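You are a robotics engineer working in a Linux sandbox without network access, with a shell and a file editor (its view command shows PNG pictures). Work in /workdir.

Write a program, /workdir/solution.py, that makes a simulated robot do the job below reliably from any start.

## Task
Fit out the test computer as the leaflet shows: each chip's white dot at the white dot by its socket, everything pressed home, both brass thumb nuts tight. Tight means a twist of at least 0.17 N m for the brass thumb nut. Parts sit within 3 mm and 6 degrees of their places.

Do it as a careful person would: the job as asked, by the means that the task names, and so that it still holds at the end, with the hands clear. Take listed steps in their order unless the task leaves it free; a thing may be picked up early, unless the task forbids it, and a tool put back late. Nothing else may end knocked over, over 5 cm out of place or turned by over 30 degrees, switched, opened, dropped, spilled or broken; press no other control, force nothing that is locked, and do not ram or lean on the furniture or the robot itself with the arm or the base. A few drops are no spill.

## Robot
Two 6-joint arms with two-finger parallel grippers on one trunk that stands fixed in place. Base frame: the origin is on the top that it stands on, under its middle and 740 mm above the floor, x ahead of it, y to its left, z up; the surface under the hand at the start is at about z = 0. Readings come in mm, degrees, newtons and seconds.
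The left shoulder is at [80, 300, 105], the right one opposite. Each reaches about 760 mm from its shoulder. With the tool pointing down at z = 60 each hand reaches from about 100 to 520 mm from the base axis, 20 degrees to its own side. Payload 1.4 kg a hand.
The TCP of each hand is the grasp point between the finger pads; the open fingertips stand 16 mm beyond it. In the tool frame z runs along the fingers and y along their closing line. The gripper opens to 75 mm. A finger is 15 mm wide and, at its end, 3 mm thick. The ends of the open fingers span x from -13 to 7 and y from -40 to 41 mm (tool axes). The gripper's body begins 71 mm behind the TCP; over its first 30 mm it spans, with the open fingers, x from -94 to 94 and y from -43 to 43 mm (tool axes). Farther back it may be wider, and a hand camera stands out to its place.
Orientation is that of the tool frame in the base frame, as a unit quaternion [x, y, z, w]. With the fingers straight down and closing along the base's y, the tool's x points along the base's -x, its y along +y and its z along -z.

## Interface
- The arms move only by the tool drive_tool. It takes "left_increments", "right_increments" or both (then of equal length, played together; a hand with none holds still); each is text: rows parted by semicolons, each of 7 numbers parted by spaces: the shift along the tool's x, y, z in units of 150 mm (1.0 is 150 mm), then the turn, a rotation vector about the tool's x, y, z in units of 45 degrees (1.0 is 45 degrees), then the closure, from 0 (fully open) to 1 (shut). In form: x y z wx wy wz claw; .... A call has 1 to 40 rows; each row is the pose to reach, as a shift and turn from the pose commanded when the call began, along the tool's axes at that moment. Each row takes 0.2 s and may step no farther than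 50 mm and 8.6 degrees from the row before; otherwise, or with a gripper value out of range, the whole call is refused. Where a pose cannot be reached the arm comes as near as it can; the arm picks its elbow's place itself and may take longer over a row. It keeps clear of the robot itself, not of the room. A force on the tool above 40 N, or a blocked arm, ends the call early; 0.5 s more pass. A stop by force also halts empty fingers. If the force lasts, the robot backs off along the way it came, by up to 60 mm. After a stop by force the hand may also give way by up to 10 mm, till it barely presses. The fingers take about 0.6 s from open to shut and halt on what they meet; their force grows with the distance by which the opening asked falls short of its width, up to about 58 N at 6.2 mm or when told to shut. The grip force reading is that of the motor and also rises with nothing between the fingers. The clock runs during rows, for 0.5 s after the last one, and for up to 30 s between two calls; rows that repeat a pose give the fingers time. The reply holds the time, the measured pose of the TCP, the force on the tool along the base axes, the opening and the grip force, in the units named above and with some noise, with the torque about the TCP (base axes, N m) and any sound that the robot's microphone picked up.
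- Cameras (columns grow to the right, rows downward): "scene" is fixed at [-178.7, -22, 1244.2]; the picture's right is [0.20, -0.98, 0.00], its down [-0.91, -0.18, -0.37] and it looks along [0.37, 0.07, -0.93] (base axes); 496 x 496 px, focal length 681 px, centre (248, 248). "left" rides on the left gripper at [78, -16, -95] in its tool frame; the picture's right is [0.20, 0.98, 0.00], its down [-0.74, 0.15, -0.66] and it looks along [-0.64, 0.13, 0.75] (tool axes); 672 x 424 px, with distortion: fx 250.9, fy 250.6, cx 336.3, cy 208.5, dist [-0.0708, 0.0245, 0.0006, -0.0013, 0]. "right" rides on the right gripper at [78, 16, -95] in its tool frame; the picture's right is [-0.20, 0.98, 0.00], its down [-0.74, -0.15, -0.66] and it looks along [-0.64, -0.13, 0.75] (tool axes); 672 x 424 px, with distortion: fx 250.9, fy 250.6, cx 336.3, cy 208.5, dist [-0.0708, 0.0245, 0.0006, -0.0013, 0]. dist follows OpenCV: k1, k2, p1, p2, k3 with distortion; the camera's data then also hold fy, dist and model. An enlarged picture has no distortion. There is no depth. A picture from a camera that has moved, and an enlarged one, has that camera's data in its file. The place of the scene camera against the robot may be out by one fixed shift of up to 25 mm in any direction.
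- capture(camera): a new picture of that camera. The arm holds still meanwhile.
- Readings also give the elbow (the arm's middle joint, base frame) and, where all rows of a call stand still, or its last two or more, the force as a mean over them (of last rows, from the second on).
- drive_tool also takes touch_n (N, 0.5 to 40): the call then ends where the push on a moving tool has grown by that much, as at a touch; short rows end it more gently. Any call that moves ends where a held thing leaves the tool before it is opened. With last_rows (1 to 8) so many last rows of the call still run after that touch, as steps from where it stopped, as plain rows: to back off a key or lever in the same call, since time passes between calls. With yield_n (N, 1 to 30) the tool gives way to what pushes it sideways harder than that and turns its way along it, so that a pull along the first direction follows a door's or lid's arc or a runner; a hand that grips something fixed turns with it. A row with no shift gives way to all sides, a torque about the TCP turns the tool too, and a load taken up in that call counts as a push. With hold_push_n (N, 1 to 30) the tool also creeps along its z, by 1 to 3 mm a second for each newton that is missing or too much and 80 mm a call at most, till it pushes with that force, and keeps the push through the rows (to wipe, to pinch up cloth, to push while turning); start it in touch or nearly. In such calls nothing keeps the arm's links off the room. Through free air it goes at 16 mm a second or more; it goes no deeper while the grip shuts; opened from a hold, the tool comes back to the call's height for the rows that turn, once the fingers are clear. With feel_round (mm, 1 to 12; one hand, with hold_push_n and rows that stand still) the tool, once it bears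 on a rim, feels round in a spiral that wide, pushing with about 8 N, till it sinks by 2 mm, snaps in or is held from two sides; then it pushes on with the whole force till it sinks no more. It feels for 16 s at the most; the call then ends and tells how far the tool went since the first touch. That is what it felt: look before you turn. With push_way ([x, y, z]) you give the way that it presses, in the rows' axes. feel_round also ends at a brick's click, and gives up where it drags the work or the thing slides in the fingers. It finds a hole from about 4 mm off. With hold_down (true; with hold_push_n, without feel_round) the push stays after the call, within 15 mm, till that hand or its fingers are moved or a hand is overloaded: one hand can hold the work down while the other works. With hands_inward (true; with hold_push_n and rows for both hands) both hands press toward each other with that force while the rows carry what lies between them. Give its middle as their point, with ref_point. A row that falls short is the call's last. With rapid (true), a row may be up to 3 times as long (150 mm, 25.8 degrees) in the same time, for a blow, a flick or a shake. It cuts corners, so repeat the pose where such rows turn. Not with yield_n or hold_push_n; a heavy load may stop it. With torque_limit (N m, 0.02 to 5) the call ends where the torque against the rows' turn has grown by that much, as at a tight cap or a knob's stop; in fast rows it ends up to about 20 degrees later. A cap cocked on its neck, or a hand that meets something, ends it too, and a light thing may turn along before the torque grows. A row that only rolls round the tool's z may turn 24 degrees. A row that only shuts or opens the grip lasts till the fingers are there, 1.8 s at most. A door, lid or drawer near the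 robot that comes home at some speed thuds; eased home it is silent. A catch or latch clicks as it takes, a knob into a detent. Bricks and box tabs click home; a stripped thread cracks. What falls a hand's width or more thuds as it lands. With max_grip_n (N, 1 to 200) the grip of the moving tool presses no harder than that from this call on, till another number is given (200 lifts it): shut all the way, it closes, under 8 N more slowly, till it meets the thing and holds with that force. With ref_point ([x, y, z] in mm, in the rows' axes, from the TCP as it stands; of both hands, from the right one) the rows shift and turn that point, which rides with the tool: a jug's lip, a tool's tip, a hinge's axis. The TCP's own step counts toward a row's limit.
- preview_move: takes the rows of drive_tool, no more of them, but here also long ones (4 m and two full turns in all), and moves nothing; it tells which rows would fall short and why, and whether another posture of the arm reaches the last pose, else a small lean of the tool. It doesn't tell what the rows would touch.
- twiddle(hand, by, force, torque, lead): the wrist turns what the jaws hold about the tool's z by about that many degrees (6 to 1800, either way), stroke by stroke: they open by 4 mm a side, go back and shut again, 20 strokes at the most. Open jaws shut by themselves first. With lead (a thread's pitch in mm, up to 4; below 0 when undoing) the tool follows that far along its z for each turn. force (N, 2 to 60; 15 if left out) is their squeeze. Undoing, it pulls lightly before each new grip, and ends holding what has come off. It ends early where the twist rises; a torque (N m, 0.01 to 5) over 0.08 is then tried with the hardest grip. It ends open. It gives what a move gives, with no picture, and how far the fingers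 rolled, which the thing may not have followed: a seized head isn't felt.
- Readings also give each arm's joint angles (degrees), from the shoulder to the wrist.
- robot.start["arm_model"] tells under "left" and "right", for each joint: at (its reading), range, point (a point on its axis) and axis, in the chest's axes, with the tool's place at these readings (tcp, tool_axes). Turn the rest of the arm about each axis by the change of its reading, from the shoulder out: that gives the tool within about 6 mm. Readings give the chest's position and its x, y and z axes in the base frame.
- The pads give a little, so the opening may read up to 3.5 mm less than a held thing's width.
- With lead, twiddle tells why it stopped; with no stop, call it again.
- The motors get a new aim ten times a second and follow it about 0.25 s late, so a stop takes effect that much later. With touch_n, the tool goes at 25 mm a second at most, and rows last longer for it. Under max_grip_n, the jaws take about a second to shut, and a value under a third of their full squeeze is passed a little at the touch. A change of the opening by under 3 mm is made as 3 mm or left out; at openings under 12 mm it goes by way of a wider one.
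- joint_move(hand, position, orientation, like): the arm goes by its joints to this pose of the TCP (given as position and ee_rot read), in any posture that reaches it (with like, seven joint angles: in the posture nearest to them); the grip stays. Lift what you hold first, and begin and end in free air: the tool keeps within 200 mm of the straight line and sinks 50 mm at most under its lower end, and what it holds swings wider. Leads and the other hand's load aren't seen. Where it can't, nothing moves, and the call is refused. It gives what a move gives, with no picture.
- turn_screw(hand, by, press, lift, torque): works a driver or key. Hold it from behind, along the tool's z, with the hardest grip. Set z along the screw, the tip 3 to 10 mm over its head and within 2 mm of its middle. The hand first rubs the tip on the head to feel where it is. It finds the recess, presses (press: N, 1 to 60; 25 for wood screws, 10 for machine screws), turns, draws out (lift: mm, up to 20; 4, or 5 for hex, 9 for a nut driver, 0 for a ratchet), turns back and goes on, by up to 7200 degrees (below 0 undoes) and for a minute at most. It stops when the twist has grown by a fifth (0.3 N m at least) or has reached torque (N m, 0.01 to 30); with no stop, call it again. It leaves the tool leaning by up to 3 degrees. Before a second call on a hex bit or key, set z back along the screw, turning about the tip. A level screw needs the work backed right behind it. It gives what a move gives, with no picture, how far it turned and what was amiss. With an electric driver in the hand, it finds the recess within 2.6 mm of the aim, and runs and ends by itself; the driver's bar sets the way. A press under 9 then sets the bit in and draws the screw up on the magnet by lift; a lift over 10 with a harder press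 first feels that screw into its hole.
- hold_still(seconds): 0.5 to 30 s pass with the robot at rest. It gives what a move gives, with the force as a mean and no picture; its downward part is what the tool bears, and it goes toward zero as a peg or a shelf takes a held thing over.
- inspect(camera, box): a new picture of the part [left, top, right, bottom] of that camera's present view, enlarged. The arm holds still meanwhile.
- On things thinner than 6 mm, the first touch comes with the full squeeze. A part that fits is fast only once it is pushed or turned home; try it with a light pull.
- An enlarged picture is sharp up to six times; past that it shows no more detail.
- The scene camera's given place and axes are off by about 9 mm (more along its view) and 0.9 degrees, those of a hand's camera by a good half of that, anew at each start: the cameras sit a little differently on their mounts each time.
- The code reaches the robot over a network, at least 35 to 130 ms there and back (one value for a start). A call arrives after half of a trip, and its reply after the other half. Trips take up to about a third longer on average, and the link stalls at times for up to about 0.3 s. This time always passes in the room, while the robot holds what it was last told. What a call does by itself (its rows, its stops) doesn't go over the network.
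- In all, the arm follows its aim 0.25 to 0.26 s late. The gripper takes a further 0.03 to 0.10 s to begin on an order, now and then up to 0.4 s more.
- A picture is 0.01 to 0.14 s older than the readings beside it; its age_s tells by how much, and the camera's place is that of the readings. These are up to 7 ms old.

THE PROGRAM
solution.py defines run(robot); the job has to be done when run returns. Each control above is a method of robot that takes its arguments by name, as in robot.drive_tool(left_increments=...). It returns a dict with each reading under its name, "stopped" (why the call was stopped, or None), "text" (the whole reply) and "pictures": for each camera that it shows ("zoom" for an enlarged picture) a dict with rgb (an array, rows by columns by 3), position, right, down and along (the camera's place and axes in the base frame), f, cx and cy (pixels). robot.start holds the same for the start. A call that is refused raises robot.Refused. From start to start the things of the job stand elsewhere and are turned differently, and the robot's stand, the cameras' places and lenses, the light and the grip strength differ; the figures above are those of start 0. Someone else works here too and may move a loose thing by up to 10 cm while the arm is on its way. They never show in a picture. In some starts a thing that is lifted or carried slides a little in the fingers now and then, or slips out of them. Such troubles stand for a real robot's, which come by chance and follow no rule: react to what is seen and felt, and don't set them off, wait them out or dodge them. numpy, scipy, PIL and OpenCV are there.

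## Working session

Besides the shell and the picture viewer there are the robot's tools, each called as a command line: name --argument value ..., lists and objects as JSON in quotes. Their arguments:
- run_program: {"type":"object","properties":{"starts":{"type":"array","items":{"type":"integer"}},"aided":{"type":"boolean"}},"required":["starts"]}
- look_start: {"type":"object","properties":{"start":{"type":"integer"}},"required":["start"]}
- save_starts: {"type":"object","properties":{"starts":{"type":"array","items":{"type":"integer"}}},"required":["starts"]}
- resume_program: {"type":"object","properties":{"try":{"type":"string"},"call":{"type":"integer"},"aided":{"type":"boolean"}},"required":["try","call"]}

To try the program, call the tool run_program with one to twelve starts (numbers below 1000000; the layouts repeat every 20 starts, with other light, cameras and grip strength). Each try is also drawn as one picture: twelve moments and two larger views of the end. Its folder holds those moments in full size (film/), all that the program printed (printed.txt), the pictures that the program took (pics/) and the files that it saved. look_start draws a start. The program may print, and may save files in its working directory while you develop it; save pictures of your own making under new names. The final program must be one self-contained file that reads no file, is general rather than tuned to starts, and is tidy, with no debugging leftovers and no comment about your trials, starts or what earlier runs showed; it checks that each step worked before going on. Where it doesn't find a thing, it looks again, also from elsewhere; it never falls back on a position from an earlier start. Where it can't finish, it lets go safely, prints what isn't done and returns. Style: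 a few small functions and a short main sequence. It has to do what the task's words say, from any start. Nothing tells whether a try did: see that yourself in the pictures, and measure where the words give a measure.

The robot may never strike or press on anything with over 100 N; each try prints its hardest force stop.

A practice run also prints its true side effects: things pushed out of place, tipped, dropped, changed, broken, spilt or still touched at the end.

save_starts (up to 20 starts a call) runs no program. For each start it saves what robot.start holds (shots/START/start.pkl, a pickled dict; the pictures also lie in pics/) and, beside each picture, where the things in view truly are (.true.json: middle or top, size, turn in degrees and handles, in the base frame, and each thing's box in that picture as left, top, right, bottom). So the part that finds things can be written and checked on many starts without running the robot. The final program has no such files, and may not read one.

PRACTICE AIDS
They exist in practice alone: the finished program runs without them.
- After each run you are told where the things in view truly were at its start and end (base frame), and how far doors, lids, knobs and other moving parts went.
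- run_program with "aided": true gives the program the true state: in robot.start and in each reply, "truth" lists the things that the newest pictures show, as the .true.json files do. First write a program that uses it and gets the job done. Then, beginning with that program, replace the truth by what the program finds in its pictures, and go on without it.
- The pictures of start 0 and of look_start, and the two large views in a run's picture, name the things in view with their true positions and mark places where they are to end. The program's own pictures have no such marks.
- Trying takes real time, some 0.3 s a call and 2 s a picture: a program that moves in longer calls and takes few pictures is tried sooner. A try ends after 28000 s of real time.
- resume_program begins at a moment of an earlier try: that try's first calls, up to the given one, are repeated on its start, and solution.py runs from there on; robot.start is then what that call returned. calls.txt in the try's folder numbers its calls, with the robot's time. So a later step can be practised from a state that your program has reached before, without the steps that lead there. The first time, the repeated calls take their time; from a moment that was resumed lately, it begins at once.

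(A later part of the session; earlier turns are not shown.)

```bash
cd /workdir; cat src/b_models.py src/e_plan.py; cat dev.py
```

```text
# A paint is red, green, blue and shine. Shiny faces may look light or dark; vague ones give no edges.
TABLE, GREEN, BLACK, WHITE = (200, 190, 160, 0), (45, 125, 80, 0), (50, 50, 52, 0), (230, 228, 220, 0)
GREY, SLATE, MAUVE, PLUM = (165, 168, 172, 0), (85, 92, 105, 0), (108, 102, 106, 0), (108, 68, 96, 0)
RED, YELLOW, BLUE, VIOLET = (180, 50, 45, 0), (205, 165, 45, 0), (54, 78, 145, 0), (145, 60, 165, 0)
BRASS, STEEL, VAGUE = (170, 125, 40, 1), (170, 170, 168, 1), (np.nan, np.nan, np.nan, 0)

PCB = 13.6
SOCKETS = [(-88, -38, 53), (-16, -38, 53), (46, -38, 38), (97, -38, 38), (-92, -78, 33)]
POSTS = [(-55, 95), (-55, -3)]
BOARD = Shape(
    [box(0, 0, 12, PCB, 246, 202, GREEN), box(0, 0, 0, 8, 254, 210, SLATE)]
    + [box(x, y, PCB, 18.7, length, 19.4, BLACK) for x, y, length in SOCKETS]
    + [drum(x - length / 2 - 3.8, y, PCB, PCB + 0.1, 5.2, WHITE) for x, y, length in SOCKETS]
    + [box(x, -76, PCB, 23, 22, 8, BLACK) for x in (-26, 16)]
    + [box(68, 14 + 24 * k, PCB, 21.5, 92.3, 7.6, WHITE) for k in range(4)]
    + [box(-55, 20 + 26 * k, PCB, 25.4, 78, 9, BLACK) for k in range(3)]
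    + [box(-8, 20 + 26 * k, PCB, PCB + 0.1, 10, 8, colour) for k, colour in enumerate((BLUE, YELLOW, RED))]
    + [box(x, y, PCB, 16, 19, 6, BLACK) for x, y in
       ((-100, -12), (-18, -14), (14, -14), (52, -14), (92, -14), (56, -66), (56, -80))]
    + [drum(x, y, PCB, 25, 8, BLUE) for x, y in ((88, -68), (102, -68), (95, -82))]
    + [drum(*post, PCB, 86, 10, (120, 115, 35, 1), 6) for post in POSTS]
    + [drum(*post, 86, 101, 5.8, STEEL) for post in POSTS], 1.2)

WALL, LEAFLET, NEIGHBOUR = -420, 203, 385
ROOM = Shape([box(WALL - 200, 0, -1, 900, 400, 1600, WHITE), box(NEIGHBOUR + 300, 30, 0, 55, 600, 400, WHITE)]
             + [box(0, LEAFLET + 200 + 10 * k, 0, 19 * (k + 1), 440, 400, WHITE) for k in range(15)], 100)
STANDS = Shape([drum(0, 0, 0, 90, 96, BLACK), drum(0, 0, 0, 900, 56, BLACK)] + [box(58, y, 0, 3, 72, 200, BLACK) for y in (-300, 300)]
               + [drum(60, y, 0, 140, 84, BLACK) for y in (-300, 300)], 100)

# Cuts through a finger, from its tip up: z, front and back x, inner y, outer y at the front and at the back.
FINGER_CUTS = [(16, 7, -5.4, 0, 2.9, 2.3), (-10.6, 6.8, -29.2, 0.8, 7.7, 2.3),
               (-49.9, 6.8, -65.7, 3.3, 24, 24), (-60, 5.1, -97, 4.7, 24.1, 24.1)]


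def finger(side):
    cuts = [[(front, side * inner, z), (back, side * inner, z), (front, side * thick, z), (back, side * thin, z)]
            for z, front, back, inner, thick, thin in FINGER_CUTS]
    return [(np.array(low + high), BLACK) for low, high in zip(cuts, cuts[1:])]


PALM = [box(-42, 0, -100, -66, 106, 92, VAGUE)]
WRIST = [drum(-44, 0, -170, -100, 60, BLACK, 8), box(40, 0, -126, -112, 110, 44, BLACK), box(82, 0, -127, -82, 36, 68, BLACK)]
ROUNDING = pose((0.35, 0, 0.35))    # the hand's own camera sees the rounded fingertips this much short
FINGERS = {side: Shape(finger(side)) for side in (-1, 1)}
PALM_SHAPE = Shape([box(-42, 0, -100, -57, 112, 140, VAGUE)], 20)
CLUTTER = Shape([box(0, -60, 0, 28, 800, 520, GREY), box(255, 30, 0, 78, 210, 260, GREY)], 100)

TRAY = Shape([box(0, 4, 0, 6, 123, 201, GREY)] + [box(0, -71 + 45 * k, 6, 14, 120, 12.4, BLACK) for k in range(3)]
             + [box(x, 63, 6, 13, 22, 7, GREY) for x in (-28, 28)], 1.5)
RACK = Shape([box(0, 0, 0, 6, 124, 223, GREY)] + [box(0, -95 + 28 * k, 6, 15, 96, 8, GREY) for k in range(4)]
             + [box(0, 25 + 34 * k, 6, 21, 108, 10, GREY) for k in range(3)], 1.5)


@dataclass(eq=False)
class Kind:
    """A kind of part, standing on z = 0; it is gripped across y."""
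    name: str
    solids: list
    bite: float             # height of the fingertips when it is gripped
    depth: float = 0.0      # how far it sinks into its seat
    offsets: tuple = (0,)   # where along x it may be gripped
    turns: tuple = (0,)     # the ways round it may go
    push: float = 3.0       # the force that takes it home
    home: float = 1.0       # how far it may then seem to stand out

    def __post_init__(self):
        self.shape, self.skin = Shape(self.solids, 0.7), skin(self.solids, 2.5)
        self.height = self.shape.bounds[:, 1, 2].max()
        gripped = self.shape.bounds[self.shape.bounds[:, 1, 2] > self.bite, :, :2].reshape(-1, 2)
        (self.length, self.width), self.middle = np.ptp(gripped, axis=0), (gripped.min(0) + gripped.max(0)) / 2


def chip(name, length, top, paint, *marks):
    solids = [box(0, 0, 2.5, top, length, 13.7, paint), drum(3.4 - length / 2, 0, top, top + 0.05, 5.2, WHITE), *marks]
    pins = [box(0, y, 0, 6, length - 1.5, 1, VAGUE) for y in (-7.4, 7.4)]
    return Kind(name, solids + pins, 3.4, 2.5, (0, -length / 5, length / 5), push=18, home=1.2)


def card(name, paint):
    chips = [box(x, -2.1, z - 4.4, z + 4.4, length, 2.6, VAGUE)
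             for x, z, length in ((-26, 39, 34), (21, 39, 19), (-30, 23, 19), (-2, 23, 19), (28, 23, 24))]
    solids = [box(0, 0, 7.2, 68, 100, 1.6, paint), box(0, 0, 0, 7.2, 68, 1.6, VAGUE)]
    return Kind(name, solids + chips, 50, 7.2, (0, -15, 15, -30, 30), push=26, home=2)


def rounded(length, width, radius, height, paint):
    corners = [drum(i * (length / 2 - radius), j * (width / 2 - radius), 0, height, 2 * radius, paint)[0] for i in (-1, 1) for j in (-1, 1)]
    return np.concatenate(corners), paint


PROCESSOR, VIDEO = chip("processor", 50.6, 7.6, BLACK), chip("video chip", 50.6, 7.6, PLUM)
ROM = chip("ROM", 35.3, 7.6, MAUVE, drum(-4.1, 0, 7.6, 7.65, 7.5, (165, 180, 190, 0)))
CLOCK = chip("clock chip", 30.2, 12.6, BLUE)
CHIPS = PROCESSOR, VIDEO, ROM, CLOCK
FUSE = Kind("fuse", [box(0, 0, 6.4, 16.7, 4.1, 18, VIOLET), box(0, 0, 16.7, 18.7, 5.1, 19.1, VIOLET)]
            + [box(0, y, 0, 6.4, 0.7, 5.4, STEEL) for y in (-4.9, 4.9)], 15, 6.4, turns=(0, 180), push=20, home=2.2)
FUSE_HEAD = flat(0, 0, 17.7)
LIE = pose((0, 0, 2.55), (0, -87.2, 0)) @ inv(FUSE_HEAD)
LYING_FUSE = Kind("fuse", [(carry(LIE, corners), paint) for corners, paint in FUSE.solids], 0.3, offsets=(5, 0))
SINK = Kind("heat sink", [box(0, 0, 3.7, 4.9, 53.7, 19, STEEL), box(0, 0, 0, 3.7, 53.8, 19.1, VAGUE)]
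            + [box(0, 3.52 * (k - 2.5), 4.9, 12.9, 53.7, 1.4, STEEL) for k in range(6)], 0.3, 1.6, (0, -10, 10, -19, 19), (0, 180), 18, 0.5)
MEMORY = Kind("memory module", [box(0, 0, 5.2, 24.5, 89, 1.3, GREEN), box(0, 0, 0, 5.2, 74, 1.3, VAGUE)]
              + [box(10.64 * (k - 3.5), -1.9, 9.4, 22.4, 7.5, 2.5, BLACK) for k in range(8)], 13, 5.2, (0, -15, 15), push=22, home=2)
CARDS = card("red card", RED), card("yellow card", YELLOW), card("blue card", BLUE)
BAR = Kind("clamp bar", [rounded(118, 18, 4, 7.8, BLACK)] + [drum(x, 0, 7.8, 7.85, 7, (90, 85, 70, 1)) for x in (-49, 49)],
           1.5, 15, (0, -15, 15), (0, 180), home=3.5)
NUT = Kind("thumb nut", [drum(0, 0, 4.7, 13, 22.4, BRASS, 24), drum(0, 0, 0, 4.7, 11.4, BRASS), drum(0, 0, 13, 13.05, 6.4, (60, 45, 20, 1))],
           0.3, 7, turns=tuple(range(0, 360, 20)))

FUSE_PLACES = [flat(x, -76, 16.3, 90) for x in (-26, 16)]
# What goes where on the board, in the leaflet's order.
SEATS = ([(kind, flat(x, y, 16.2)) for kind, (x, y, _) in zip((PROCESSOR, VIDEO, ROM, ROM, CLOCK), SOCKETS)]
         + [(FUSE, place) for place in FUSE_PLACES] + [(SINK, flat(-16, -38, 22.3))]
         + [(MEMORY, flat(68, 14 + 24 * k, 16.3)) for k in (3, 2, 1, 0)]
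         + [(kind, flat(-55, 72 - 26 * k, 18.2)) for k, kind in enumerate(CARDS)]
         + [(BAR, flat(-55, 46, 86.4, 90))] + [(NUT, flat(*post, 94.2)) for post in POSTS])

# Where parts may stand in the holders.
STRIPS = [flat(x, -71 + 45 * k, 11.5, turn) for k in range(3) for x in (-36, -12, 12, 36) for turn in (0, 180)]
MEMORY_SLOTS = [pose((0, -95 + 28 * k, 7.5), (2, 0, 0)) for k in range(4)]
CARD_SLOTS = [pose((0, 25 + 34 * k, 7.5), (1.5, 0, 0)) for k in range(3)]
STOCK = {TRAY: list(itertools.product(CHIPS, STRIPS)),
         RACK: [*itertools.product([MEMORY], MEMORY_SLOTS), *itertools.product(CARDS, CARD_SLOTS)]}
PLAY = {TRAY: (5, 0.5, 0.1, 0.2, 0.2, 1), RACK: (0.7, 0.3, 0.1, 1, 0.1, 0.3)}
COVER = {TRAY: Shape([box(x, y, 14, 19, length, 16, VAGUE) for x, y, length in ((-40, -71, 36), (33, -71, 50), (-34, -26, 36), (34, -26, 30), (-8, 19, 50))], 20),
         RACK: Shape([(carry(slot, kind.shape.corners[0]), VAGUE) for kind, slot in STOCK[RACK]], 20)}


@dataclass(eq=False)
class Part:
    kind: Kind
    pose: np.ndarray
    holder: Thing = None            # the tray, rack or board that it stands in
    seen_from: np.ndarray = None    # the camera's place, as long as it has been seen from there only
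    arm: object = None              # the arm that took it last
    in_hand: np.ndarray = None      # its pose in that arm's tool
    place: np.ndarray = None        # the seat that it is bound for, on the board
    placed: bool = False            # it has been let go there
    home: bool = False              # it has been seen to be home there

    @property
    def shape(self):
        return self.kind.shape


# ---------------------------------------------------------------- keeping clear

MARGINS = np.array([1, 4, 12, 42])
MAP_CORNER, MAP_SIZE = np.array([-300, -700]), (1100, 1700)
TUCKED = (-20, 85, 70)
PARKED = np.array([0, *TUCKED, 90, 0.0])
SHOWING, WATCHING = np.array([42, 15, 70, 80, 90, 0.0]), np.array([-45, -20, 85, 78, 90, 0.0])    # for the left arm to show, the right to watch
TIP_SKIN = {side: skin(finger(side)[:1], 2) for side in (-1, 1)}
FINGER_SKIN = {side: skin([(np.concatenate([corners for corners, _ in finger(side)[1:]]), BLACK)], 7) for side in (-1, 1)}
BODY_SKIN = skin(PALM + WRIST, 8)
# The left hand's core and one of its fingers, as the robot itself keeps them off its bases and arms.
CORE_SKIN = skin([box(71, -19, -117, -84, 27, 8, BLACK), box(-46, 0, -90, -74, 82, 63, BLACK)], 20)
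JAW_SKIN = skin([box(-42, 8, -67, -51, 83, 15, BLACK), box(-18, 1.5, -27, -8, 32, 3, BLACK)], 20)


class Relief:
    """The height of whatever stands on the table, widened by each of the margins."""

    def __init__(self, things):
        solids = [carry(thing.pose, corners) for thing in things for corners in thing.shape.corners]
        heights = np.zeros(MAP_SIZE, np.float32)
        for corners in sorted(solids, key=lambda corners: corners[:, 2].max()):
            outline = cv2.convexHull(np.rint(16 * (corners[:, :2] - MAP_CORNER)[:, ::-1]).astype(np.int32))
            cv2.fillConvexPoly(heights, outline, corners[:, 2].max(), shift=4)
        self.maps = np.array([cv2.dilate(heights, np.ones((2 * m - 1,) * 2, np.uint8)) + m - 1 for m in MARGINS])

    def intrusion(self, points, level):
        """How deep the deepest of each set of points lies within the margin of that level."""
        x, y = np.moveaxis(np.clip(np.rint(points[..., :2] - MAP_CORNER).astype(int), 0, np.subtract(MAP_SIZE, 1)), -1, 0)
        return np.maximum(self.maps[level, x, y] - points[..., 2], 0).max(-1)


def distance(points, a, b):
    """From the nearest of each set of points to the line from a to b."""
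    share = np.clip(((points - a) * (b - a)).sum(-1) / ((b - a) ** 2).sum(-1), 0, 1)
    return norm(points - a - share[..., None] * (b - a), axis=-1).min(-1)


def placed(tools, points):
    return points @ tools[:, :3, :3].transpose(0, 2, 1) + tools[:, None, :3, 3]


def elbow_room(arm, joints, opening):
    """For each set of true joint angles: by how much the hand stays off the bases and its own upper arm, truly and as read."""
    jaw, both = JAW_SKIN + (0, opening / 2, 0), np.r_[joints, joints - arm.offsets]
    hand = placed(arm.forward(both), np.r_[CORE_SKIN, jaw, jaw * (1, -1, 1)] * (1, np.sign(arm.foot.imag), 1))
    ground = arm.foot + 22 * np.exp(-1j * np.radians(both[:, :1]))
    shoulder = np.stack([ground.real, ground.imag, np.full(ground.shape, SHOULDER[1])], -1)
    room = [norm(np.maximum(abs(abs(hand) - (58, 300, 0)) - (39, 102, 61), 0), axis=2).min(1) - 7,
            norm(hand - shoulder, axis=2).min(1) - 54, distance(hand, shoulder, arm.links(both)[0][:, None]) - 38]
    return np.reshape(room, (6, -1)).min(0)


def intrusion(arm, joints, relief, opening, load=None, wide=False):
    """For each set of true joint angles: how deep hand, load or arm reach into the relief, or into the room
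    that is kept round this arm and round the other one, which is parked. Fingertips and load count five times."""
    tools, (elbow, wrist, centre, motor) = arm.forward(joints), arm.links(joints)
    tips, rest = (np.concatenate([part[side] + (0, side * opening / 2, 0) for side in (-1, 1)]) for part in (TIP_SKIN, FINGER_SKIN))
    fine, hand = placed(tools, tips if load is None else np.r_[tips, load]), placed(tools, np.r_[rest, BODY_SKIN])
    bones = np.stack([elbow + (0, 33, 0), *np.linspace(elbow, wrist, 5), centre, motor], 1)
    depths = [5 * relief.intrusion(fine, np.where(wide, 2, 0)[..., None]), relief.intrusion(hand, np.where(wide, 2, 1)[..., None]),
              relief.intrusion(bones, 3), np.where(wide, 12, 1) - elbow_room(arm, joints, opening)]
    other = np.array([*[(arm.foot.real, arm.foot.imag, z) for z in (0, SHOULDER[1])], *arm.links(PARKED)[:3],
                      *carry(arm.forward(PARKED), [(40, 0, -100), (0, 0, 0)])]) * (1, -1, 1)
    for a, b in zip(other, other[1:]):
        depths += [78 - distance(hand[:, ::12], a, b), 120 - distance(bones, a, b)]
    return np.max(depths, 0)


def lifted(arm, tools, height):
    """Tool poses raised by this height; close to the arm's base they also draw away from it, between the fingers."""
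    out, along = (tools[..., :3, 3] - (arm.foot.real, arm.foot.imag, 0)) * (1, 1, 0), np.cross(tools[..., :3, 1], (0, 0, 1))
    radius, moved = norm(out, axis=-1), np.array(tools)
    moved[..., :3, 3] += height * (along * ((along * out).sum(-1) / radius * np.clip((150 - radius) / 40, 0, 1))[..., None] + (0, 0, 1))
    return moved


def above(arm, joints, height):
    """The posture that lifts the tool by this height, as nearly as the joints allow."""
    higher = arm.inverse(lifted(arm, arm.forward(joints), height))
    higher = np.where(np.isnan(higher).any(-1, keepdims=True), joints - (0, height / 8, 0, 0, 0, 0), higher)
    return np.clip(higher, arm.limits[:, 0] + arm.offsets + 2, arm.limits[:, 1] + arm.offsets - 2)


def detours(arm, joints):
    """Ways out from a posture, each a list of stops: straight up, then folded back, swung aside or tucked in high."""
    ways = []
    for higher in [joints] + [above(arm, joints, height) for height in (25, 60, 110)]:
        ways += [[higher], [higher, higher - (0, 12, 0, 0, 0, 0)], [higher, np.r_[joints[0], TUCKED, joints[4:]]]]
    aside = [[higher, higher + (swing, 0, 0, 0, 0, 0), np.r_[joints[0] + swing, TUCKED, joints[4:]]] for swing in (-25, 25)]
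    return ways + aside + [[higher, np.r_[joints[0], TUCKED, 90, 0]]]


def route(arm, goal, relief, load=None):
    """Stops, as true joint angles, on a clear way to the goal."""
    start, opening = arm.joints + arm.offsets, max(arm.width, arm.opening)
    ends = arm.forward(np.array([start, goal]))[:, :3, 3]

    @functools.cache
    def fault(a, b):
        joints = np.linspace(a, b, int(abs(np.subtract(b, a) * (1, 1, 1, 0.6, 0.5, 0.4)).max() / 1.5) + 2)
        away = norm(arm.forward(joints)[:, None, :3, 3] - ends, axis=2).min(1)
        near = np.minimum(intrusion(arm, joints, relief, opening, load, away > 45), 4)[away > 6].sum()
        return near and near / 20 + np.minimum(intrusion(arm, joints, relief, opening, load), 4)[away > 6].sum()

    ways = [[start, *out, *back[::-1], goal] for out in detours(arm, start) for back in detours(arm, goal)]
    least, best = 8 + 8 * min(intrusion(arm, start[None], relief, arm.width, load)[0], 4), None
    for way in sorted(ways, key=lambda way: abs(np.diff(way, axis=0))[:, :4].max(1).sum()):
        legs = [(tuple(a), tuple(b)) for a, b in zip(way, way[1:]) if abs(b - a).max() > 1e-6]
        if all(total < least for total in itertools.accumulate(fault(*leg) for leg in legs)):
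            least, best = sum(fault(*leg) for leg in legs), [np.array(b) for _, b in legs]
            if least == 0:
                break
    if best is None:
        raise Trouble("there is no clear way")
    return best or [goal]


def viewpoints(arm, target, distances, relief):
    """True joint angles from which the camera sees the target above the fingers, and its lines of sight."""
    sight, tools = arm.mount[:3, :3] @ (0, -0.243, 0.97), []
    for bearing, dip, bank, reach in itertools.product(range(0, 360, 20), (40, 55, 70, 85), (-20, 0, 20), distances):
        tool = flat(0, 0, 0, bearing) @ pose(turn=(bank, 0, 0)) @ pose(turn=(0, 180 + dip - 63, 0))
        tool[:3, 3] = target - tool[:3, :3] @ (arm.mount[:3, 3] + reach * sight)
        tools.append(tool)
    joints = arm.inverse(np.array(tools))
    rows = np.flatnonzero(arm.slack(joints) > 4)
    rows = rows[intrusion(arm, joints[rows], relief, OPENING, wide=True) == 0] if len(rows) else rows
    return joints[rows], np.array(tools)[rows, :3, :3] @ sight


def back_off(arm, height):
    arm.drive(arm.sweep([above(arm, arm.inverse(arm.told), height)], 4))
"""development harness: wraps the robot, logs every fit"""
import core, io, traceback
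from core import *
G=core.__dict__
def shape_names():
    return _shape_names()
@functools.cache
def _shape_names():
    N={}
    for k,v in G.items():
        if isinstance(v,(Shape,G.get('Kind',Shape))): N[id(v)]=(k,)
        if hasattr(v,'shape') and isinstance(v.shape,Shape): N[id(v.shape)]=(k,'shape')
        if k in('FINGERS','CARDS','COVER'):
            for kk,vv in (enumerate(v.values()) if k=='COVER' else v.items() if isinstance(v,dict) else enumerate(v)):
                N[id(vv)]=(k,'[]',kk)
                if hasattr(vv,'shape'): N[id(vv.shape)]=(k,'[]s',kk)
    return N
class Pk(pickle.Pickler):
    def __init__(s,f): super().__init__(f); s.N=shape_names()
    def persistent_id(s,o):
        if isinstance(o,Robot): return ('robot',)
        if type(o).__name__=='Picture' and not getattr(o,'_raw',0): return ('pic',getattr(o,'call',0),getattr(o,'cam','left'),o.pose,o.given,getattr(o,'tint',1.0))
        return s.N.get(id(o))
class Un(pickle.Unpickler):
    def __init__(s,f,run,robot=None): super().__init__(f); s.run=run; s.robot=robot; s.cache={}
    def persistent_load(s,p):
        if p[0]=='robot': return s.robot
        if p[0]=='pic': return LazyPic(s.run,*p[1:]) if s.robot is None else LazyPic(s.run,*p[1:]).get()
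        v=G[p[0]]
        if p[0]=='COVER': v=list(v.values())
        return v if len(p)==1 else v.shape if p[1]=='shape' else v[p[2]] if p[1]=='[]' else v[p[2]].shape
@functools.cache
def pic_index(run): return [(f[:-5]+'.png',json.load(open(f))) for f in sorted(glob.glob(f'{run}/pics/*_*.json')) if 'true' not in f]
def pic_file(run,cam,given,call):
    if not call:
        f=f'{run}/pics/000_{cam}.png'
        return f if os.path.exists(f) else sorted(glob.glob(f"/workdir/runs/*_start{run.split('_start')[1]}/pics/000_{cam}.png"))[0]
    L=[(f,d) for f,d in pic_index(run) if f.endswith(cam+'.png') and abs(np.array(d['position'])-given[:3,3]).max()<.01 and abs(np.array(d['along'])-given[:3,2]).max()<2e-4]
    if isinstance(call,tuple): L=[(f,d) for f,d in L if (d['f'],d['cx'],d['cy'],d.get('age_s'))==call[1:]]
    if not L:
        for other in sorted(glob.glob(f"/workdir/runs/*_start{run.split('_start')[1]}"))[::-1]:
            if os.path.basename(other)<os.path.basename(run): return pic_file(other,cam,given,call)
    return L[0][0]
class LazyPic:
    def __init__(s,*a): s.a=a; s.call=a[1]
    def get(s):
        run,call,cam,P,given,tint=s.a; f=pic_file(run,cam,given,call)
        d=json.load(open(f[:-4]+'.json')); d['rgb']=cv2.imread(f)[...,::-1].copy(); p=Picture(d,tint); p.pose,p.given=P,given; p.call,p.cam,p.tint=call,cam,tint; return p
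def dump(o,f):
    with open(f,'wb') as h: Pk(h).dump(o)
def undump(run,f,robot=None): return Un(open(f'{run}/{f}','rb'),run,robot).load()
class Robot:
    def __init__(s,r): s.r=r; s.start=r.start; s.Refused=r.Refused; s.n=0; s.p=0; s.t=0; s.real=0; s.truth=r.start.get('truth')
    def __getattr__(s,name):
        def call(**kw):
            t=time.time(); s.n+=1; s.p+=1+(name=='inspect'); o=getattr(s.r,name)(**kw); s.real+=time.time()-t; s.t=o.get('t',s.t); s.last=o
            for c,p in o.get('pictures',{}).items(): p['call'],p['cam']=(s.n,p['f'],p['cx'],p['cy'],p.get('age_s')),c
            if o.get('truth'): s.truth=o['truth']
            if o.get('stopped') or 'out of reach' in o.get('text','') or (name in ('twiddle',) or 'feel_round' in kw) or 'ound' in o.get('text',''):
                log('  REPLY',name,{k:v for k,v in kw.items() if 'incr' not in k},'|',o.get('stopped'),'|',' / '.join(l for l in o['text'].split('\n') if not any(l.strip().startswith(w) for w in SKIP))[:420])
            return o
        return call
SKIP=('t:','left_','right_','chest','stopped')
ROBOT=[None]; FITS=[]
def log(*a): R=ROBOT[0]; out('%4d %6.0f'%(R.n,R.t) if R else '',*a)
G['log']=log
_init=Picture.__init__
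def init(s,data,tint=1.0):
    _init(s,data,tint); s.call=data.get('call',0); s.cam=data.get('cam','scene' if data['rgb'].shape[1]==496 else 'left'); s.tint=tint
Picture.__init__=init
_fit=fit
def name_of(t): return getattr(getattr(t,'kind',None),'name',None) or (shape_names().get(id(t.shape)) or ('?',))[0]
def fit(picture,things,others,doubt,frame=None,tries=1,enough=0.75):
    t=time.time(); f=_fit(picture,things,others,doubt,frame,tries,enough)
    if ROBOT[0] and not (sys._getframe(1).f_code.co_name=='find_stock' and f.score<0.5):
        cp=lambda L:[Thing(x.shape,x.pose.copy()) for x in L]
        FITS.append(dict(pic=picture,things=cp(things),others=cp(others),doubt=doubt,frame=frame,tries=tries,enough=enough,motion=f.motion,score=f.score,count=f.count,name=name_of(things[0]),by=sys._getframe(1).f_code.co_name))
        log('   fit#%d'%(len(FITS)-1),FITS[-1]['by'],FITS[-1]['name'],'%.2f n=%d'%(f.score,f.count),gap(things[0].pose,f.motion@things[0].pose).round(1),'%.1fs'%(time.time()-t))
        FITS[-1]['pic']=light(picture)
    return f
_seated=seated_pose; SEATED=[]
def seated_pose(views,part,seat):
    r=_seated(views,part,seat)
    if ROBOT[0]:
        cp=lambda L:[Thing(x.shape,x.pose.copy()) for x in L]
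        if len(views)==2: SEATED.append(None)
        SEATED[-1]=([(light(p),cp(o)) for p,o in views],part.kind,seat,r,truth(part.kind.name.split()[0].lower()))
        FITS.append(dict(pic=light(views[-1][0]),things=[Thing(part.shape,seat)],others=cp(views[-1][1]),doubt=None,frame=None,tries=0,enough=0,motion=r[0]@inv(seat),score=r[1],count=0,name=part.kind.name,by='seated'))
        log('   fit#%d'%(len(FITS)-1),'seated',len(SEATED)-1)
    return r
G['seated_pose']=seated_pose
def light(p):
    q=Picture.__new__(Picture); q.__dict__={k:v for k,v in p.__dict__.items() if k not in('log','rgb')}; return q
G['fit']=fit
CELL=[None]; _cinit=Cell.__init__
def cinit(s,*a): _cinit(s,*a); CELL[0]=s
Cell.__init__=cinit
_route=route
def route(arm,goal,relief,load=None):
    try: return _route(arm,goal,relief,load)
    except Trouble: log('NO ROUTE',arm.side,arm.joints+arm.offsets,goal); raise
G['route']=route
DRIVES=[]; _drive=Arm.drive
def drive(s,path,**kw):
    ok=_drive(s,path,**kw); DRIVES.append(dict(n=ROBOT[0].n,side=s.side,told=s.inverse(s.told),joints=s.joints,force=s.force,torque=np.array(s.reply[s.side+'_wrist_torque']),kw=kw,ok=ok,offsets=s.offsets.copy())); held_truth(s); return ok
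Arm.drive=drive
LASTH=[None]
def held_truth(a):
    p=a.held
    if not p or not ROBOT[0].truth: LASTH[0]=None; return
    P=a.forward(a.joints+a.offsets); c=carry(P@p.in_hand,(p.kind.shape.bounds[:,0].min(0)+p.kind.shape.bounds[:,1].max(0))/2)
    T=[t for t in ROBOT[0].truth if p.kind.name.split()[0].lower() in t['name'] and norm(t['centre']-c)<40 and 'holder' not in t['name'] and 'rack' not in t['name']]
    if T:
        t=min(T,key=lambda t:norm(t['centre']-c)); log('      held',(t['centre']-c).round(0),'tilt',t['tilt'],'est %.0f'%np.degrees(np.arccos((P@p.in_hand)[2,2])),'w',a.width,'F',a.force)
def truth(name):
    return [(t['centre'],t['foot_top_z'],t['yaw'],t['tilt']) for t in (ROBOT[0].truth or []) if name in t['name']]
G['truth']=truth
def checkpoint(): dump(CELL[0],'cell_%d.pkl'%ROBOT[0].n); log('CHECKPOINT')
def resume(robot,run,n):
    run='/workdir/runs/'+run; robot.n=n; cell=CELL[0]=undump(run,'cell_%d.pkl'%n,robot)
    cell.misses=[]; cell.searched=getattr(cell,'searched',set()); cell.dropped=[]; cell.setbacks=0; cell.chance=np.random.default_rng(0)
    for p in cell.parts: p.home=p.holder is cell.board
    for a in cell.arms: a.read(robot.start); a.drift=getattr(a,'drift',np.eye(4))
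    return cell
def side_view(cell,arm,name):
    other=cell.arms[arm is cell.arms[0]]; part=arm.held
    T=flat(270,-110 if arm.side=='right' else 110,135)@pose(turn=(0,170,0)); cell.travel(arm,arm.inverse(T)); part.pose=arm.tool@part.in_hand
    target=carry(part.pose,(0,0,part.kind.height/3)); J,st=viewpoints(other,target,(260,),Relief(cell.things(part)+[Thing(ROOM,cell.board.pose)])); C=other.forward(J)@other.mount
    k=np.argmax(abs((C[:,:3,3]-target)@part.pose[:3,1])/norm(C[:,:3,3]-target,axis=1)-norm(C[:,:3,3]-target,axis=1)/1000)
    home=other.inverse(other.told); other.drive(other.sweep([J[k]-other.offsets])); p=other.look(corners_of(part,20)); dump((light(p),part,arm.fingers(arm.tool)),name+'.pkl'); other.drive(other.sweep([home]))
def harness(robot,body):
    R=ROBOT[0]=Robot(robot); t=time.time(); c=time.process_time()
    try: body(R)
    except Exception: s=traceback.format_exc(); log(s); print(s[-700:])
    finally:
        dump(FITS,'fits.pkl'); dump(DRIVES,'drives.pkl'); dump(SEATED,'seated.pkl'); dump(CELL[0],'cell.pkl'); print('calls',R.n,'robot s %.0f real %.0f (in calls %.0f) cpu %.0f'%(R.t,time.time()-t,R.real,time.process_time()-c))
def show(run,idx,cols=3,size=(560,354),crop=False,f='/workdir/v/a.png',refit=False):
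    F=undump(run,'fits.pkl'); ims=[]
    for i in idx:
        d=F[i]; p=d['pic'].get(); m,s=d['motion'],d['score']
        if refit: r=_fit(p,d['things'],d['others'],d['doubt'],d['frame'],d['tries'],d['enough']); m,s=r.motion,r.score
        ims.append(label(overlay(p,[Thing(t.shape,m@t.pose) for t in d['things']],d['others'],2 if size[0]>680 or crop else 1,crop),f"#{i} c{p.call[0] if p.call else 0} {d['name']} {s:.2f}"))
    sheet(ims,cols,f,size)
def true_pose(t):
    c=np.array(t['centre']); return flat(c[0],c[1],t['foot_top_z'][0],t['yaw'])
KINDS={'processor chip':PROCESSOR,'video chip':VIDEO,'test rom chip':ROM,'clock chip':CLOCK,'heat sink':SINK,'blade fuse':FUSE,'memory module':MEMORY,'red plug-in card':CARDS[0],'yellow plug-in card':CARDS[1],'blue plug-in card':CARDS[2],'card clamp bar':BAR,'brass thumb nut':NUT}
def setup6(robot,arms=('left',)):
    cell=Cell(robot); cell.board.pose=find_board(cell.scene,[],(300,100),450,(10,10,.3,.1,.1,4))[1]
    for arm in cell.arms:
        if arm.side in arms:
            cell.calibrate(arm)
            if len(arms)>1: park(cell,arm)
    C=cell.board.pose@inv(flat(315,30,0,-90))@flat(0,2)
    return parts6(cell)
def parts6(cell):
    C=cell.board.pose@inv(flat(315,30,0,-90))@flat(0,2)
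    tray,rack=cell.holders=[Thing(TRAY,C@flat(248,262,0,-93)@flat(6.5,23.7)),Thing(RACK,C@flat(240,-208,0,-89)@flat(2.5,0))]
    L=[(PROCESSOR,flat(203,226,11.5,-93)),(VIDEO,flat(295,262,11.5,87)),(ROM,flat(251,290,11.5,-93)),(ROM,flat(207,300,11.5,87)),(CLOCK,flat(248,222,11.5,-93)),(SINK,flat(459,330,0,49)),(BAR,flat(451,63,0,92)),(NUT,flat(456,-52)),(NUT,flat(434,-195))]
    L+=[(LYING_FUSE,flat(x,y,0,a+90)@flat(-8.3,0)) for x,y,a in ((151,112,65),(147,27,143))]
    cell.parts=[Part(k,C@T,tray if i<5 else None) for i,(k,T) in enumerate(L)]
    cell.parts+=[Part(MEMORY,rack.pose@pose((0,-95+28*k,7.5),(2,0,0)),rack) for k in range(4)]+[Part(CARDS[c],rack.pose@pose((0,25+34*k,7.5),(1.5,0,0)),rack) for k,c in enumerate((0,2,1))]
    return cell
def park(cell,arm): cell.travel(arm,np.array([0,-20,85,70,90,0.]))
def show2(items,cols=4,size=(500,316),crop=True):
    ims=[]
    for run,i in items:
        run=glob.glob(f'/workdir/runs/{run}')[0]; d=fits_of(run)[i]; p=d['pic'].get()
        im=overlay(p,[Thing(t.shape,d['motion']@t.pose) for t in d['things']],d['others'],2 if crop else 1,crop)
        k=min(size[0]/im.shape[1],size[1]/im.shape[0]); ims.append(label(cv2.resize(im,None,fx=k,fy=k,interpolation=cv2.INTER_AREA if k<1 else cv2.INTER_CUBIC),f"{run.split('start')[1]}#{i} {d['name']} {d['score']:.2f}"))
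    sheet(ims,cols)
@functools.cache
def fits_of(run): return undump(run,'fits.pkl')
```

```bash
cd /workdir; cat src/g_survey.py; cat old/sol_full.py; cat res.sh cs.sh ed.py; cat core.py | head -60
```

```text
# ---------------------------------------------------------------- finding things

AREA = np.array([(u, v, 0) for u in range(-385, 386, 35) for v in range(-370, 191, 35)])
LOOKOUTS = np.array([(swing, *bend, pitch, yaw, roll) for swing, bend, pitch, yaw, roll in itertools.product(
    range(-140, 141, 20), ((-20, 85), (-15, 120), (0, 90), (15, 90), (25, 60), (35, 60)), (35, 60, 83), (70, 90, 110), (-100, -50, 0, 50, 100))])


def fitted_as(part):
    return FUSE if part.kind is LYING_FUSE else part.kind


def missing(cell):
    """The holders and kinds of parts that are yet to be found."""
    wanted = Counter(kind for kind, _ in SEATS) - Counter(map(fitted_as, cell.parts))
    return [shape for shape in (TRAY, RACK) if all(holder.shape is not shape for holder in cell.holders)] + list(wanted.elements())


def in_view(arm, cameras, points):
    """For each camera pose and point, from 0 to 1: how well the point shows past the fingers."""
    offsets = points - cameras[:, None, :3, 3]
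    x, y, z = np.moveaxis(offsets @ cameras[:, :3, :3], -1, 0)
    distance, (wide, high) = norm(offsets, axis=2), arm.lens.centre / arm.lens.f * 0.9
    shown = (abs(x) < wide * z) & (abs(y) < high * z) & ((y < -0.15 * z) | (abs(x) > 0.8 * z))
    return shown * np.clip((520 - distance) / 120, 0, 1) * np.clip(-offsets[..., 2] / distance / 0.2 - 2.8, 0, 1)


def resting(relief, part, eye):
    """The poses along the line of sight in which a part would rest on what is there, the nearest to this one first."""
    ray = part.pose[:3, 3] - eye
    shifts = np.outer(np.arange(-25, 25, 0.25), ray / -ray[2])
    sunk = np.r_[False, relief.intrusion(carry(part.pose, part.kind.skin) + shifts[1:, None], 0) > 0.3, True]
    return [pose(shift) @ part.pose for shift in sorted(shifts[np.diff(sunk.astype(int)) > 0], key=norm)]


def alone(relief, part):
    """Whether a part lies on the table, with nothing beside it that it could lean on."""
    return part.pose[2, 3] < 1 and relief.intrusion(carry(raised(part.pose, -part.pose[2, 3]), part.kind.skin), 1) <= MARGINS[1] + 2


def admit(cell, part):
    """Adds a part to the known ones, if such a one is missing and there is room for it."""
    if fitted_as(part) in missing(cell) and all(within(part, other, (0.5, 0.5, -1)).mean() < 0.1 for other in cell.parts):
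        log("FOUND", part.kind.name, "stock" if part.holder else "loose", gap(np.eye(4), inv(part.holder.pose) @ part.pose if part.holder else part.pose))
        cell.parts.append(part)


def middle_of(kind):
    return pose(kind.shape.bounds[0].mean(0))


def in_full_view(arm, picture, part):
    pixels = picture.pixels(carry(part.pose, part.kind.skin))
    return np.mean(picture.holds(pixels) & (cast(picture, pixels, arm.hand(picture))[2] < 0)) > 0.93


def fit_holder(cell, arm, holder, doubt):
    picture = arm.look(corners_of(holder, 3 * doubt))
    found = fit(picture, [holder, Thing(COVER[holder.shape], holder.pose)], arm.hand(picture) + cell.things(holder),
                (doubt, doubt, 0.5, 0.3, 0.3, doubt * 0.6), tries=10, enough=0.8)
    return picture, found


def find_holder(cell, arm, holder, least):
    _, found = fit_holder(cell, arm, holder, 7)
    if found.score > least and found.count > 150:
        cell.shift(holder, found.motion)
        cell.holders.append(holder)


def find_stock(cell, arm, holder, least):
    """Looks for the missing parts in the places that this holder has for them."""
    picture, found = fit_holder(cell, arm, holder, 3)
    if found.score < 0.65 or found.count < 100:
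        return
    picture.pose = cell.shift(holder, found.motion) @ inv(found.motion) @ picture.pose
    others, wanted = arm.hand(picture) + cell.things(), missing(cell)
    guesses = [Part(kind, holder.pose @ place, holder) for kind, place in STOCK[holder.shape] if kind in wanted]
    fits = [(fit(picture, [part], others, PLAY[holder.shape]), part) for part in guesses if in_full_view(arm, picture, part)]
    for found, part in sorted(fits, key=lambda pair: -pair[0].score):
        part.pose = found.motion @ part.pose
        if found.score > least and found.count > 40 and right_colour(picture, part, arm.hand(picture) + cell.things()):
            log("score", part.kind.name, found.score, found.count)
            admit(cell, part)


def fit_loose(cell, arm, picture, part, guesses):
    """Gives the part the pose that fits best, from guesses with their doubt and its frame, either way round.

    Tells the score, and by how much the other way round falls short of it."""
    others, middle, ways = arm.hand(picture) + cell.things(part), middle_of(part.kind), []
    for turn in (0, 180) if part.kind in (LYING_FUSE, *CHIPS) else (0,):
        fits = []
        for guess, doubt, frame in guesses:
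            guess = guess @ middle @ flat(0, 0, 0, turn) @ inv(middle)
            found = fit(picture, [Thing(part.shape, guess)], others, doubt, frame, 8, 0.85)
            fits.append((found.score * (found.count > 25), found.motion @ guess))
        ways.append(max(fits, key=lambda pair: pair[0]))
    score, part.pose = max(ways, key=lambda pair: pair[0])
    log("score", part.kind.name, [round(way[0], 2) for way in ways], gap(np.eye(4), part.pose))
    return score * right_colour(picture, part, others), abs(score - (min(way[0] for way in ways) if ways[1:] else 0))


def find_loose(cell, arm, part, least):
    """Looks closely at a place where a part may lie: flat on the table, else on or against another thing."""
    picture, relief, middle = arm.look(corners_of(part, 15)), Relief(cell.things()), middle_of(part.kind)
    span, part.seen_from = 0.6 * np.ptp(part.kind.skin, axis=0).max() + 15, picture.pose[:3, 3]
    _, part.pose = next(spot(picture, part.shape, part.pose @ flat(*middle[:2, 3]), span, 0.7), (0, part.pose))
    if in_full_view(arm, picture, part):
        guesses = [(guess, (3, 3, 3, *[0.5 if alone(relief, Part(part.kind, guess)) else 12] * 2, 6), guess @ middle)
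                   for guess in resting(relief, part, part.seen_from)[:3]]
        if fit_loose(cell, arm, picture, part, guesses)[0] > least - 0.2:
            part.pose = resting(relief, part, part.seen_from)[0]
            admit(cell, part)


def parallax(part, eyes):
    """The sine of the angle between the first line of sight to a part and those from these places."""
    first, rays = part.seen_from - part.pose[:3, 3], eyes - part.pose[:3, 3]
    return norm(np.cross(first, rays), axis=-1) / norm(first) / norm(rays, axis=-1)


def confirm(cell, arm, part, least):
    """A second look at a loose part, from elsewhere, tells how far off along the first line of sight it lies."""
    picture, middle = arm.look(corners_of(part, 15)), part.pose @ middle_of(part.kind)
    if not in_full_view(arm, picture, part):
        return
    frame = pose(middle[:3, 3], Rotation.align_vectors([part.seen_from - middle[:3, 3]], [(0, 0, 1)])[0].as_rotvec(degrees=True))
    relief = Relief(cell.things(part))
    level = alone(relief, part)
    guess = (part.pose, (4, 4, 2, 0.5, 0.5, 4), middle) if level else (part.pose, (1.5, 1.5, 7, 8, 8, 8), frame)
    score, lead = fit_loose(cell, arm, picture, part, [guess])
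    if score < least - 0.25:
        log("DROPPED", part.kind.name)
        cell.parts.remove(part)
        return
    rest = resting(relief, part, picture.pose[:3, 3])[0]
    part.pose = rest if level or abs(part.pose[2, 3] - rest[2, 3]) < 2.5 or part.pose[2, 3] < 0 else part.pose
    part.seen_from = None if lead > 0.1 else picture.pose[:3, 3]
    log("CONFIRMED", part.kind.name, level, gap(np.eye(4), part.pose))


def candidates(cell, arm, picture, shape, turn):
    """Likely places on the table that no known thing accounts for."""
    screens = arm.hand(picture) + [Thing(ROOM, cell.board.pose), Thing(STANDS, np.eye(4))]
    for score, place in itertools.islice(spot(picture, shape, cell.board.pose @ flat(0, -90), 480, 2, turn), 30):
        middle = carry(place, shape.bounds[0].mean(0))
        near = norm(carry(cell.board.pose, AREA) - middle, axis=1).min() < 35 and norm(middle - picture.pose[:3, 3]) < 520
        _, paint, (seen,) = cast(picture, picture.pixels(middle[None]), screens + cell.things())
        on_top = seen >= len(screens) and score > 0.3 and likeness(np.log(paint[0, :3] + DARK), shape.paints[0]) < 0.3
        if score > 0.15 and near and (seen < 0 or on_top):
            log("candidate", score, middle, seen)
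            yield place


def unsure(cell):
    return [part for part in cell.parts if part.seen_from is not None]


def lacking(cell):
    """The known holders that may hold a missing part."""
    return [holder for holder in cell.holders if any(kind in missing(cell) for kind, _ in STOCK[holder.shape])]


def search(cell, arm, least):
    """Looks for all that is missing in the present view; a fit has to have about the least score."""
    picture = arm.true_view(arm.robot.inspect(camera=arm.side, box=[0, 0, *map(int, arm.lens.size)])["pictures"]["zoom"])
    found = fit(picture, [cell.board], arm.hand(picture) + cell.things(cell.board), (2, 2, 2, 0.7, 0.7, 0.7), picture.pose, 4)
    if found.score > 0.5 and found.count > 60:
        arm.drift, picture.pose = inv(found.motion) @ arm.drift, inv(found.motion) @ picture.pose
    for shape in (RACK, TRAY):
        for place in itertools.islice(candidates(cell, arm, picture, shape, 45), 3 * (shape in missing(cell))):
            if shape in missing(cell):
                find_holder(cell, arm, Thing(shape, place), least)
    for holder in cell.holders:
        shown = in_view(arm, picture.pose[None], carry(holder.pose, holder.shape.points[::20])).mean()
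        if shown > 0.3:
            find_stock(cell, arm, holder, least)
        if shown > 0.7:
            cell.searched.add(holder.shape)
    for part in unsure(cell):
        if in_view(arm, picture.pose[None], part.pose[None, :3, 3]) > 0.7 and parallax(part, picture.pose[:3, 3]) > 0.3:
            confirm(cell, arm, part, least)
    for part in cell.dropped:
        if fitted_as(part) in missing(cell) and in_view(arm, picture.pose[None], part.pose[None, :3, 3]) > 0.7:
            find_loose(cell, arm, Part(part.kind, part.pose), least)
    for kind in (BAR, SINK, NUT, FUSE, *CHIPS * (TRAY in cell.searched)):
        loose = LYING_FUSE if kind is FUSE else kind
        for place in itertools.islice(candidates(cell, arm, picture, loose.shape, 90), 3 * (kind in missing(cell))):
            if kind in missing(cell):
                find_loose(cell, arm, Part(loose, place), least)


def survey(cell, enough, around):
    """Looks over the table from one place after another, first around this point, till enough() holds."""
    points = carry(cell.board.pose, AREA)
    need = 0.1 + np.exp(-(norm(points - around, axis=1) / 250) ** 2)
    lookouts = list(itertools.product(cell.arms, LOOKOUTS))
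    cameras = np.concatenate([arm.forward(LOOKOUTS) @ arm.mount for arm in cell.arms])
    views, eyes, fresh = in_view(cell.arms[0], cameras, points), cameras[:, :3, 3], np.ones(len(cameras))
    for count in range(20):
        if enough() and not unsure(cell):
            return
        focus = sum(0.8 ** count * (norm(points - holder.pose[:3, 3], axis=1) < 100) for holder in lacking(cell))
        merit = views @ (need + focus) * (not enough())
        for part in unsure(cell):
            shown = in_view(cell.arms[0], cameras, corners_of(part, 15)).min(1) * np.clip(parallax(part, eyes) / 0.15 - 2, 0, 1)
            merit += shown * 2000 / norm(eyes - part.pose[:3, 3], axis=1)
        merit *= fresh * np.repeat((1, 0.7) if cell.active.side == "right" else (1, 0.4), len(LOOKOUTS))
        relief = cell.relief()
        best = next(k for k in np.argsort(-merit) if intrusion(lookouts[k][0], lookouts[k][1][None], relief, OPENING, wide=True)[0] == 0)
        arm, joints = lookouts[best]
        fresh *= 1 - np.exp(-(norm(eyes - eyes[best], axis=1) / 30) ** 2)
        cell.take_up(arm)
        if cell.try_travel(arm, joints):
            log("LOOKOUT", arm.side, joints)
            search(cell, arm, max(0.8 - 0.02 * count, 0.6))
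            need *= 1 - 0.75 * views[best]


def fallen(cell, part):
    """A part as it would lie, had it fallen straight down."""
    kind, spot_below = LYING_FUSE if part.kind is FUSE else part.kind, flat(*part.pose[:2, 3], 0, heading(part.pose[:, 0]))
    return Part(kind, raised(spot_below, Relief(cell.things()).intrusion(carry(spot_below, kind.skin), 0)))


def look_for(cell, gone, around):
    """Forgets where a thing was, with all that was in it, and finds whatever is missing."""
    cell.parts = [part for part in cell.parts if gone is None or gone not in (part, part.holder)]
    cell.holders = [holder for holder in cell.holders if holder is not gone]
    cell.dropped = [fallen(cell, gone)] if isinstance(gone, Part) and gone.arm and gone.kind not in (MEMORY, *CARDS) else []
    survey(cell, lambda: not missing(cell), around)
import sys; sys.path.insert(0,'/workdir')
from dev import *
RESUME=None
def body(robot):
    if RESUME: cell=resume(robot,*RESUME)
    else: cell=Cell(robot); set_up(cell); checkpoint()
    done=sum(p.home for p in cell.parts)
    try:
        for k,(kind,place) in list(enumerate(SEATS))[done:]:
            log('STEP',k,kind.name); do_step(cell,kind,place); checkpoint(); done=k+1
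    except Trouble as e: print('stopped',e); log('STOPPED',e)
    finally: print('steps done',done)
    stand_back(cell)
def run(robot): harness(robot,body)
#!/bin/bash
# res.sh RUN CALL [LAST_STEP]
sed "s/^RESUME=None/RESUME=('$1',$2)/; s/\[done:\]/[done:${3:-}]/" old/sol_full.py > solution.py
#!/bin/bash
W=${W:-1100} ./s.sh "$@" | grep -v "#[0-9]* [a-zA-Z]* [LR] t-\?[0-9]*\( H([-0-9.,]*)\)\?\( SLID\|\.\)*\( p[0-9.]*=[-0-9./]*\)\? \(s-\?0.[0-9]\(([0-9.]*)\)\? \?\)*$" | sed 's/\( s-\?0.[0-9]\)\{4,\}/ s+/g; s/\( T-\?0.0[0-9]\)\{3,\}/ T0+/g; s/\( look+ !!@[0-9]* Trouble(.no [a-zA-Z ]* is in sight.)\)\{2,\}/ NOSIGHT+/g'
def sub(f,*pairs):
    s=open('/workdir/src/'+f).read()
    for a,b in zip(pairs[::2],pairs[1::2]):
        assert a in s,(f,a)
        s=s.replace(a,b)
    open('/workdir/src/'+f,'w').write(s)
def swap(f,start,end,new):
    s=open('/workdir/src/'+f).read(); a=s.index(start); b=s.index(end,a) if end else len(s)
    open('/workdir/src/'+f,'w').write(s[:a]+new+s[b:])
import glob,os,sys
exec(compile(''.join(open(f).read() for f in sorted(glob.glob('/workdir/src/[a-z]_*.py'))),'/workdir/all.py','exec'))
import pickle,json,time
np.set_printoptions(precision=2,suppress=True,linewidth=200)
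def loadpic(f):
    p=json.load(open(f[:-4]+'.json')); p['rgb']=cv2.imread(f)[...,::-1].copy(); return mkpic(p)
def mkpic(p):
    p=dict(p)
    if 'dist' in p:
        K=np.array([[p['f'],0,p['cx']-.5],[0,p['fy'],p['cy']-.5],[0,0,1]]);K2=K.copy();K2[1,1]=p['f']
        p['rgb']=cv2.undistort(p['rgb'],K,np.array(p['dist']),None,K2)
    return Picture(p)
def overlay(pic,things,others=[],s=1,crop=False,im=None):
    if im is None: im=cv2.resize(pic.rgb[...,::-1],None,fx=s,fy=s,interpolation=cv2.INTER_CUBIC)
    e=visible_edges(pic,things,others,1500)
    if len(e.points):
        px,n,off,st=edge_evidence(pic,e,e.points,e.tangents,1)
        for (u,v),g in zip(px,st.max(1)):
            u,v=int((u+.5)*s),int((v+.5)*s); im[v:v+1+(s>1),u:u+1+(s>1)]=(0,255,255) if g>0.2 else (0,0,255)
        if crop:
            a=np.maximum((px.min(0)-25)*s,0).astype(int);b=((px.max(0)+25)*s).astype(int); im=im[a[1]:b[1],a[0]:b[0]]
    return im
def sheet(ims,cols,f='/workdir/v/a.png',size=None):
    if size: ims=[cv2.resize(i,None,fx=min(size[0]/i.shape[1],size[1]/i.shape[0]),fy=min(size[0]/i.shape[1],size[1]/i.shape[0]),interpolation=cv2.INTER_AREA) for i in ims]
    H=max(i.shape[0] for i in ims);W=max(i.shape[1] for i in ims)
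    M=np.zeros((-(-len(ims)//cols)*H,cols*W,3),np.uint8)
    for k,i in enumerate(ims):
        r,c=divmod(k,cols); M[r*H:r*H+i.shape[0],c*W:c*W+i.shape[1]]=i
    cv2.imwrite(f,M)
def label(im,t):
    im=np.ascontiguousarray(im); cv2.putText(im,t,(3,14),0,0.5,(0,0,0),3); cv2.putText(im,t,(3,14),0,0.5,(255,255,255),1); return im
def out(*a): print(*a,file=open('log.txt','a'))
```

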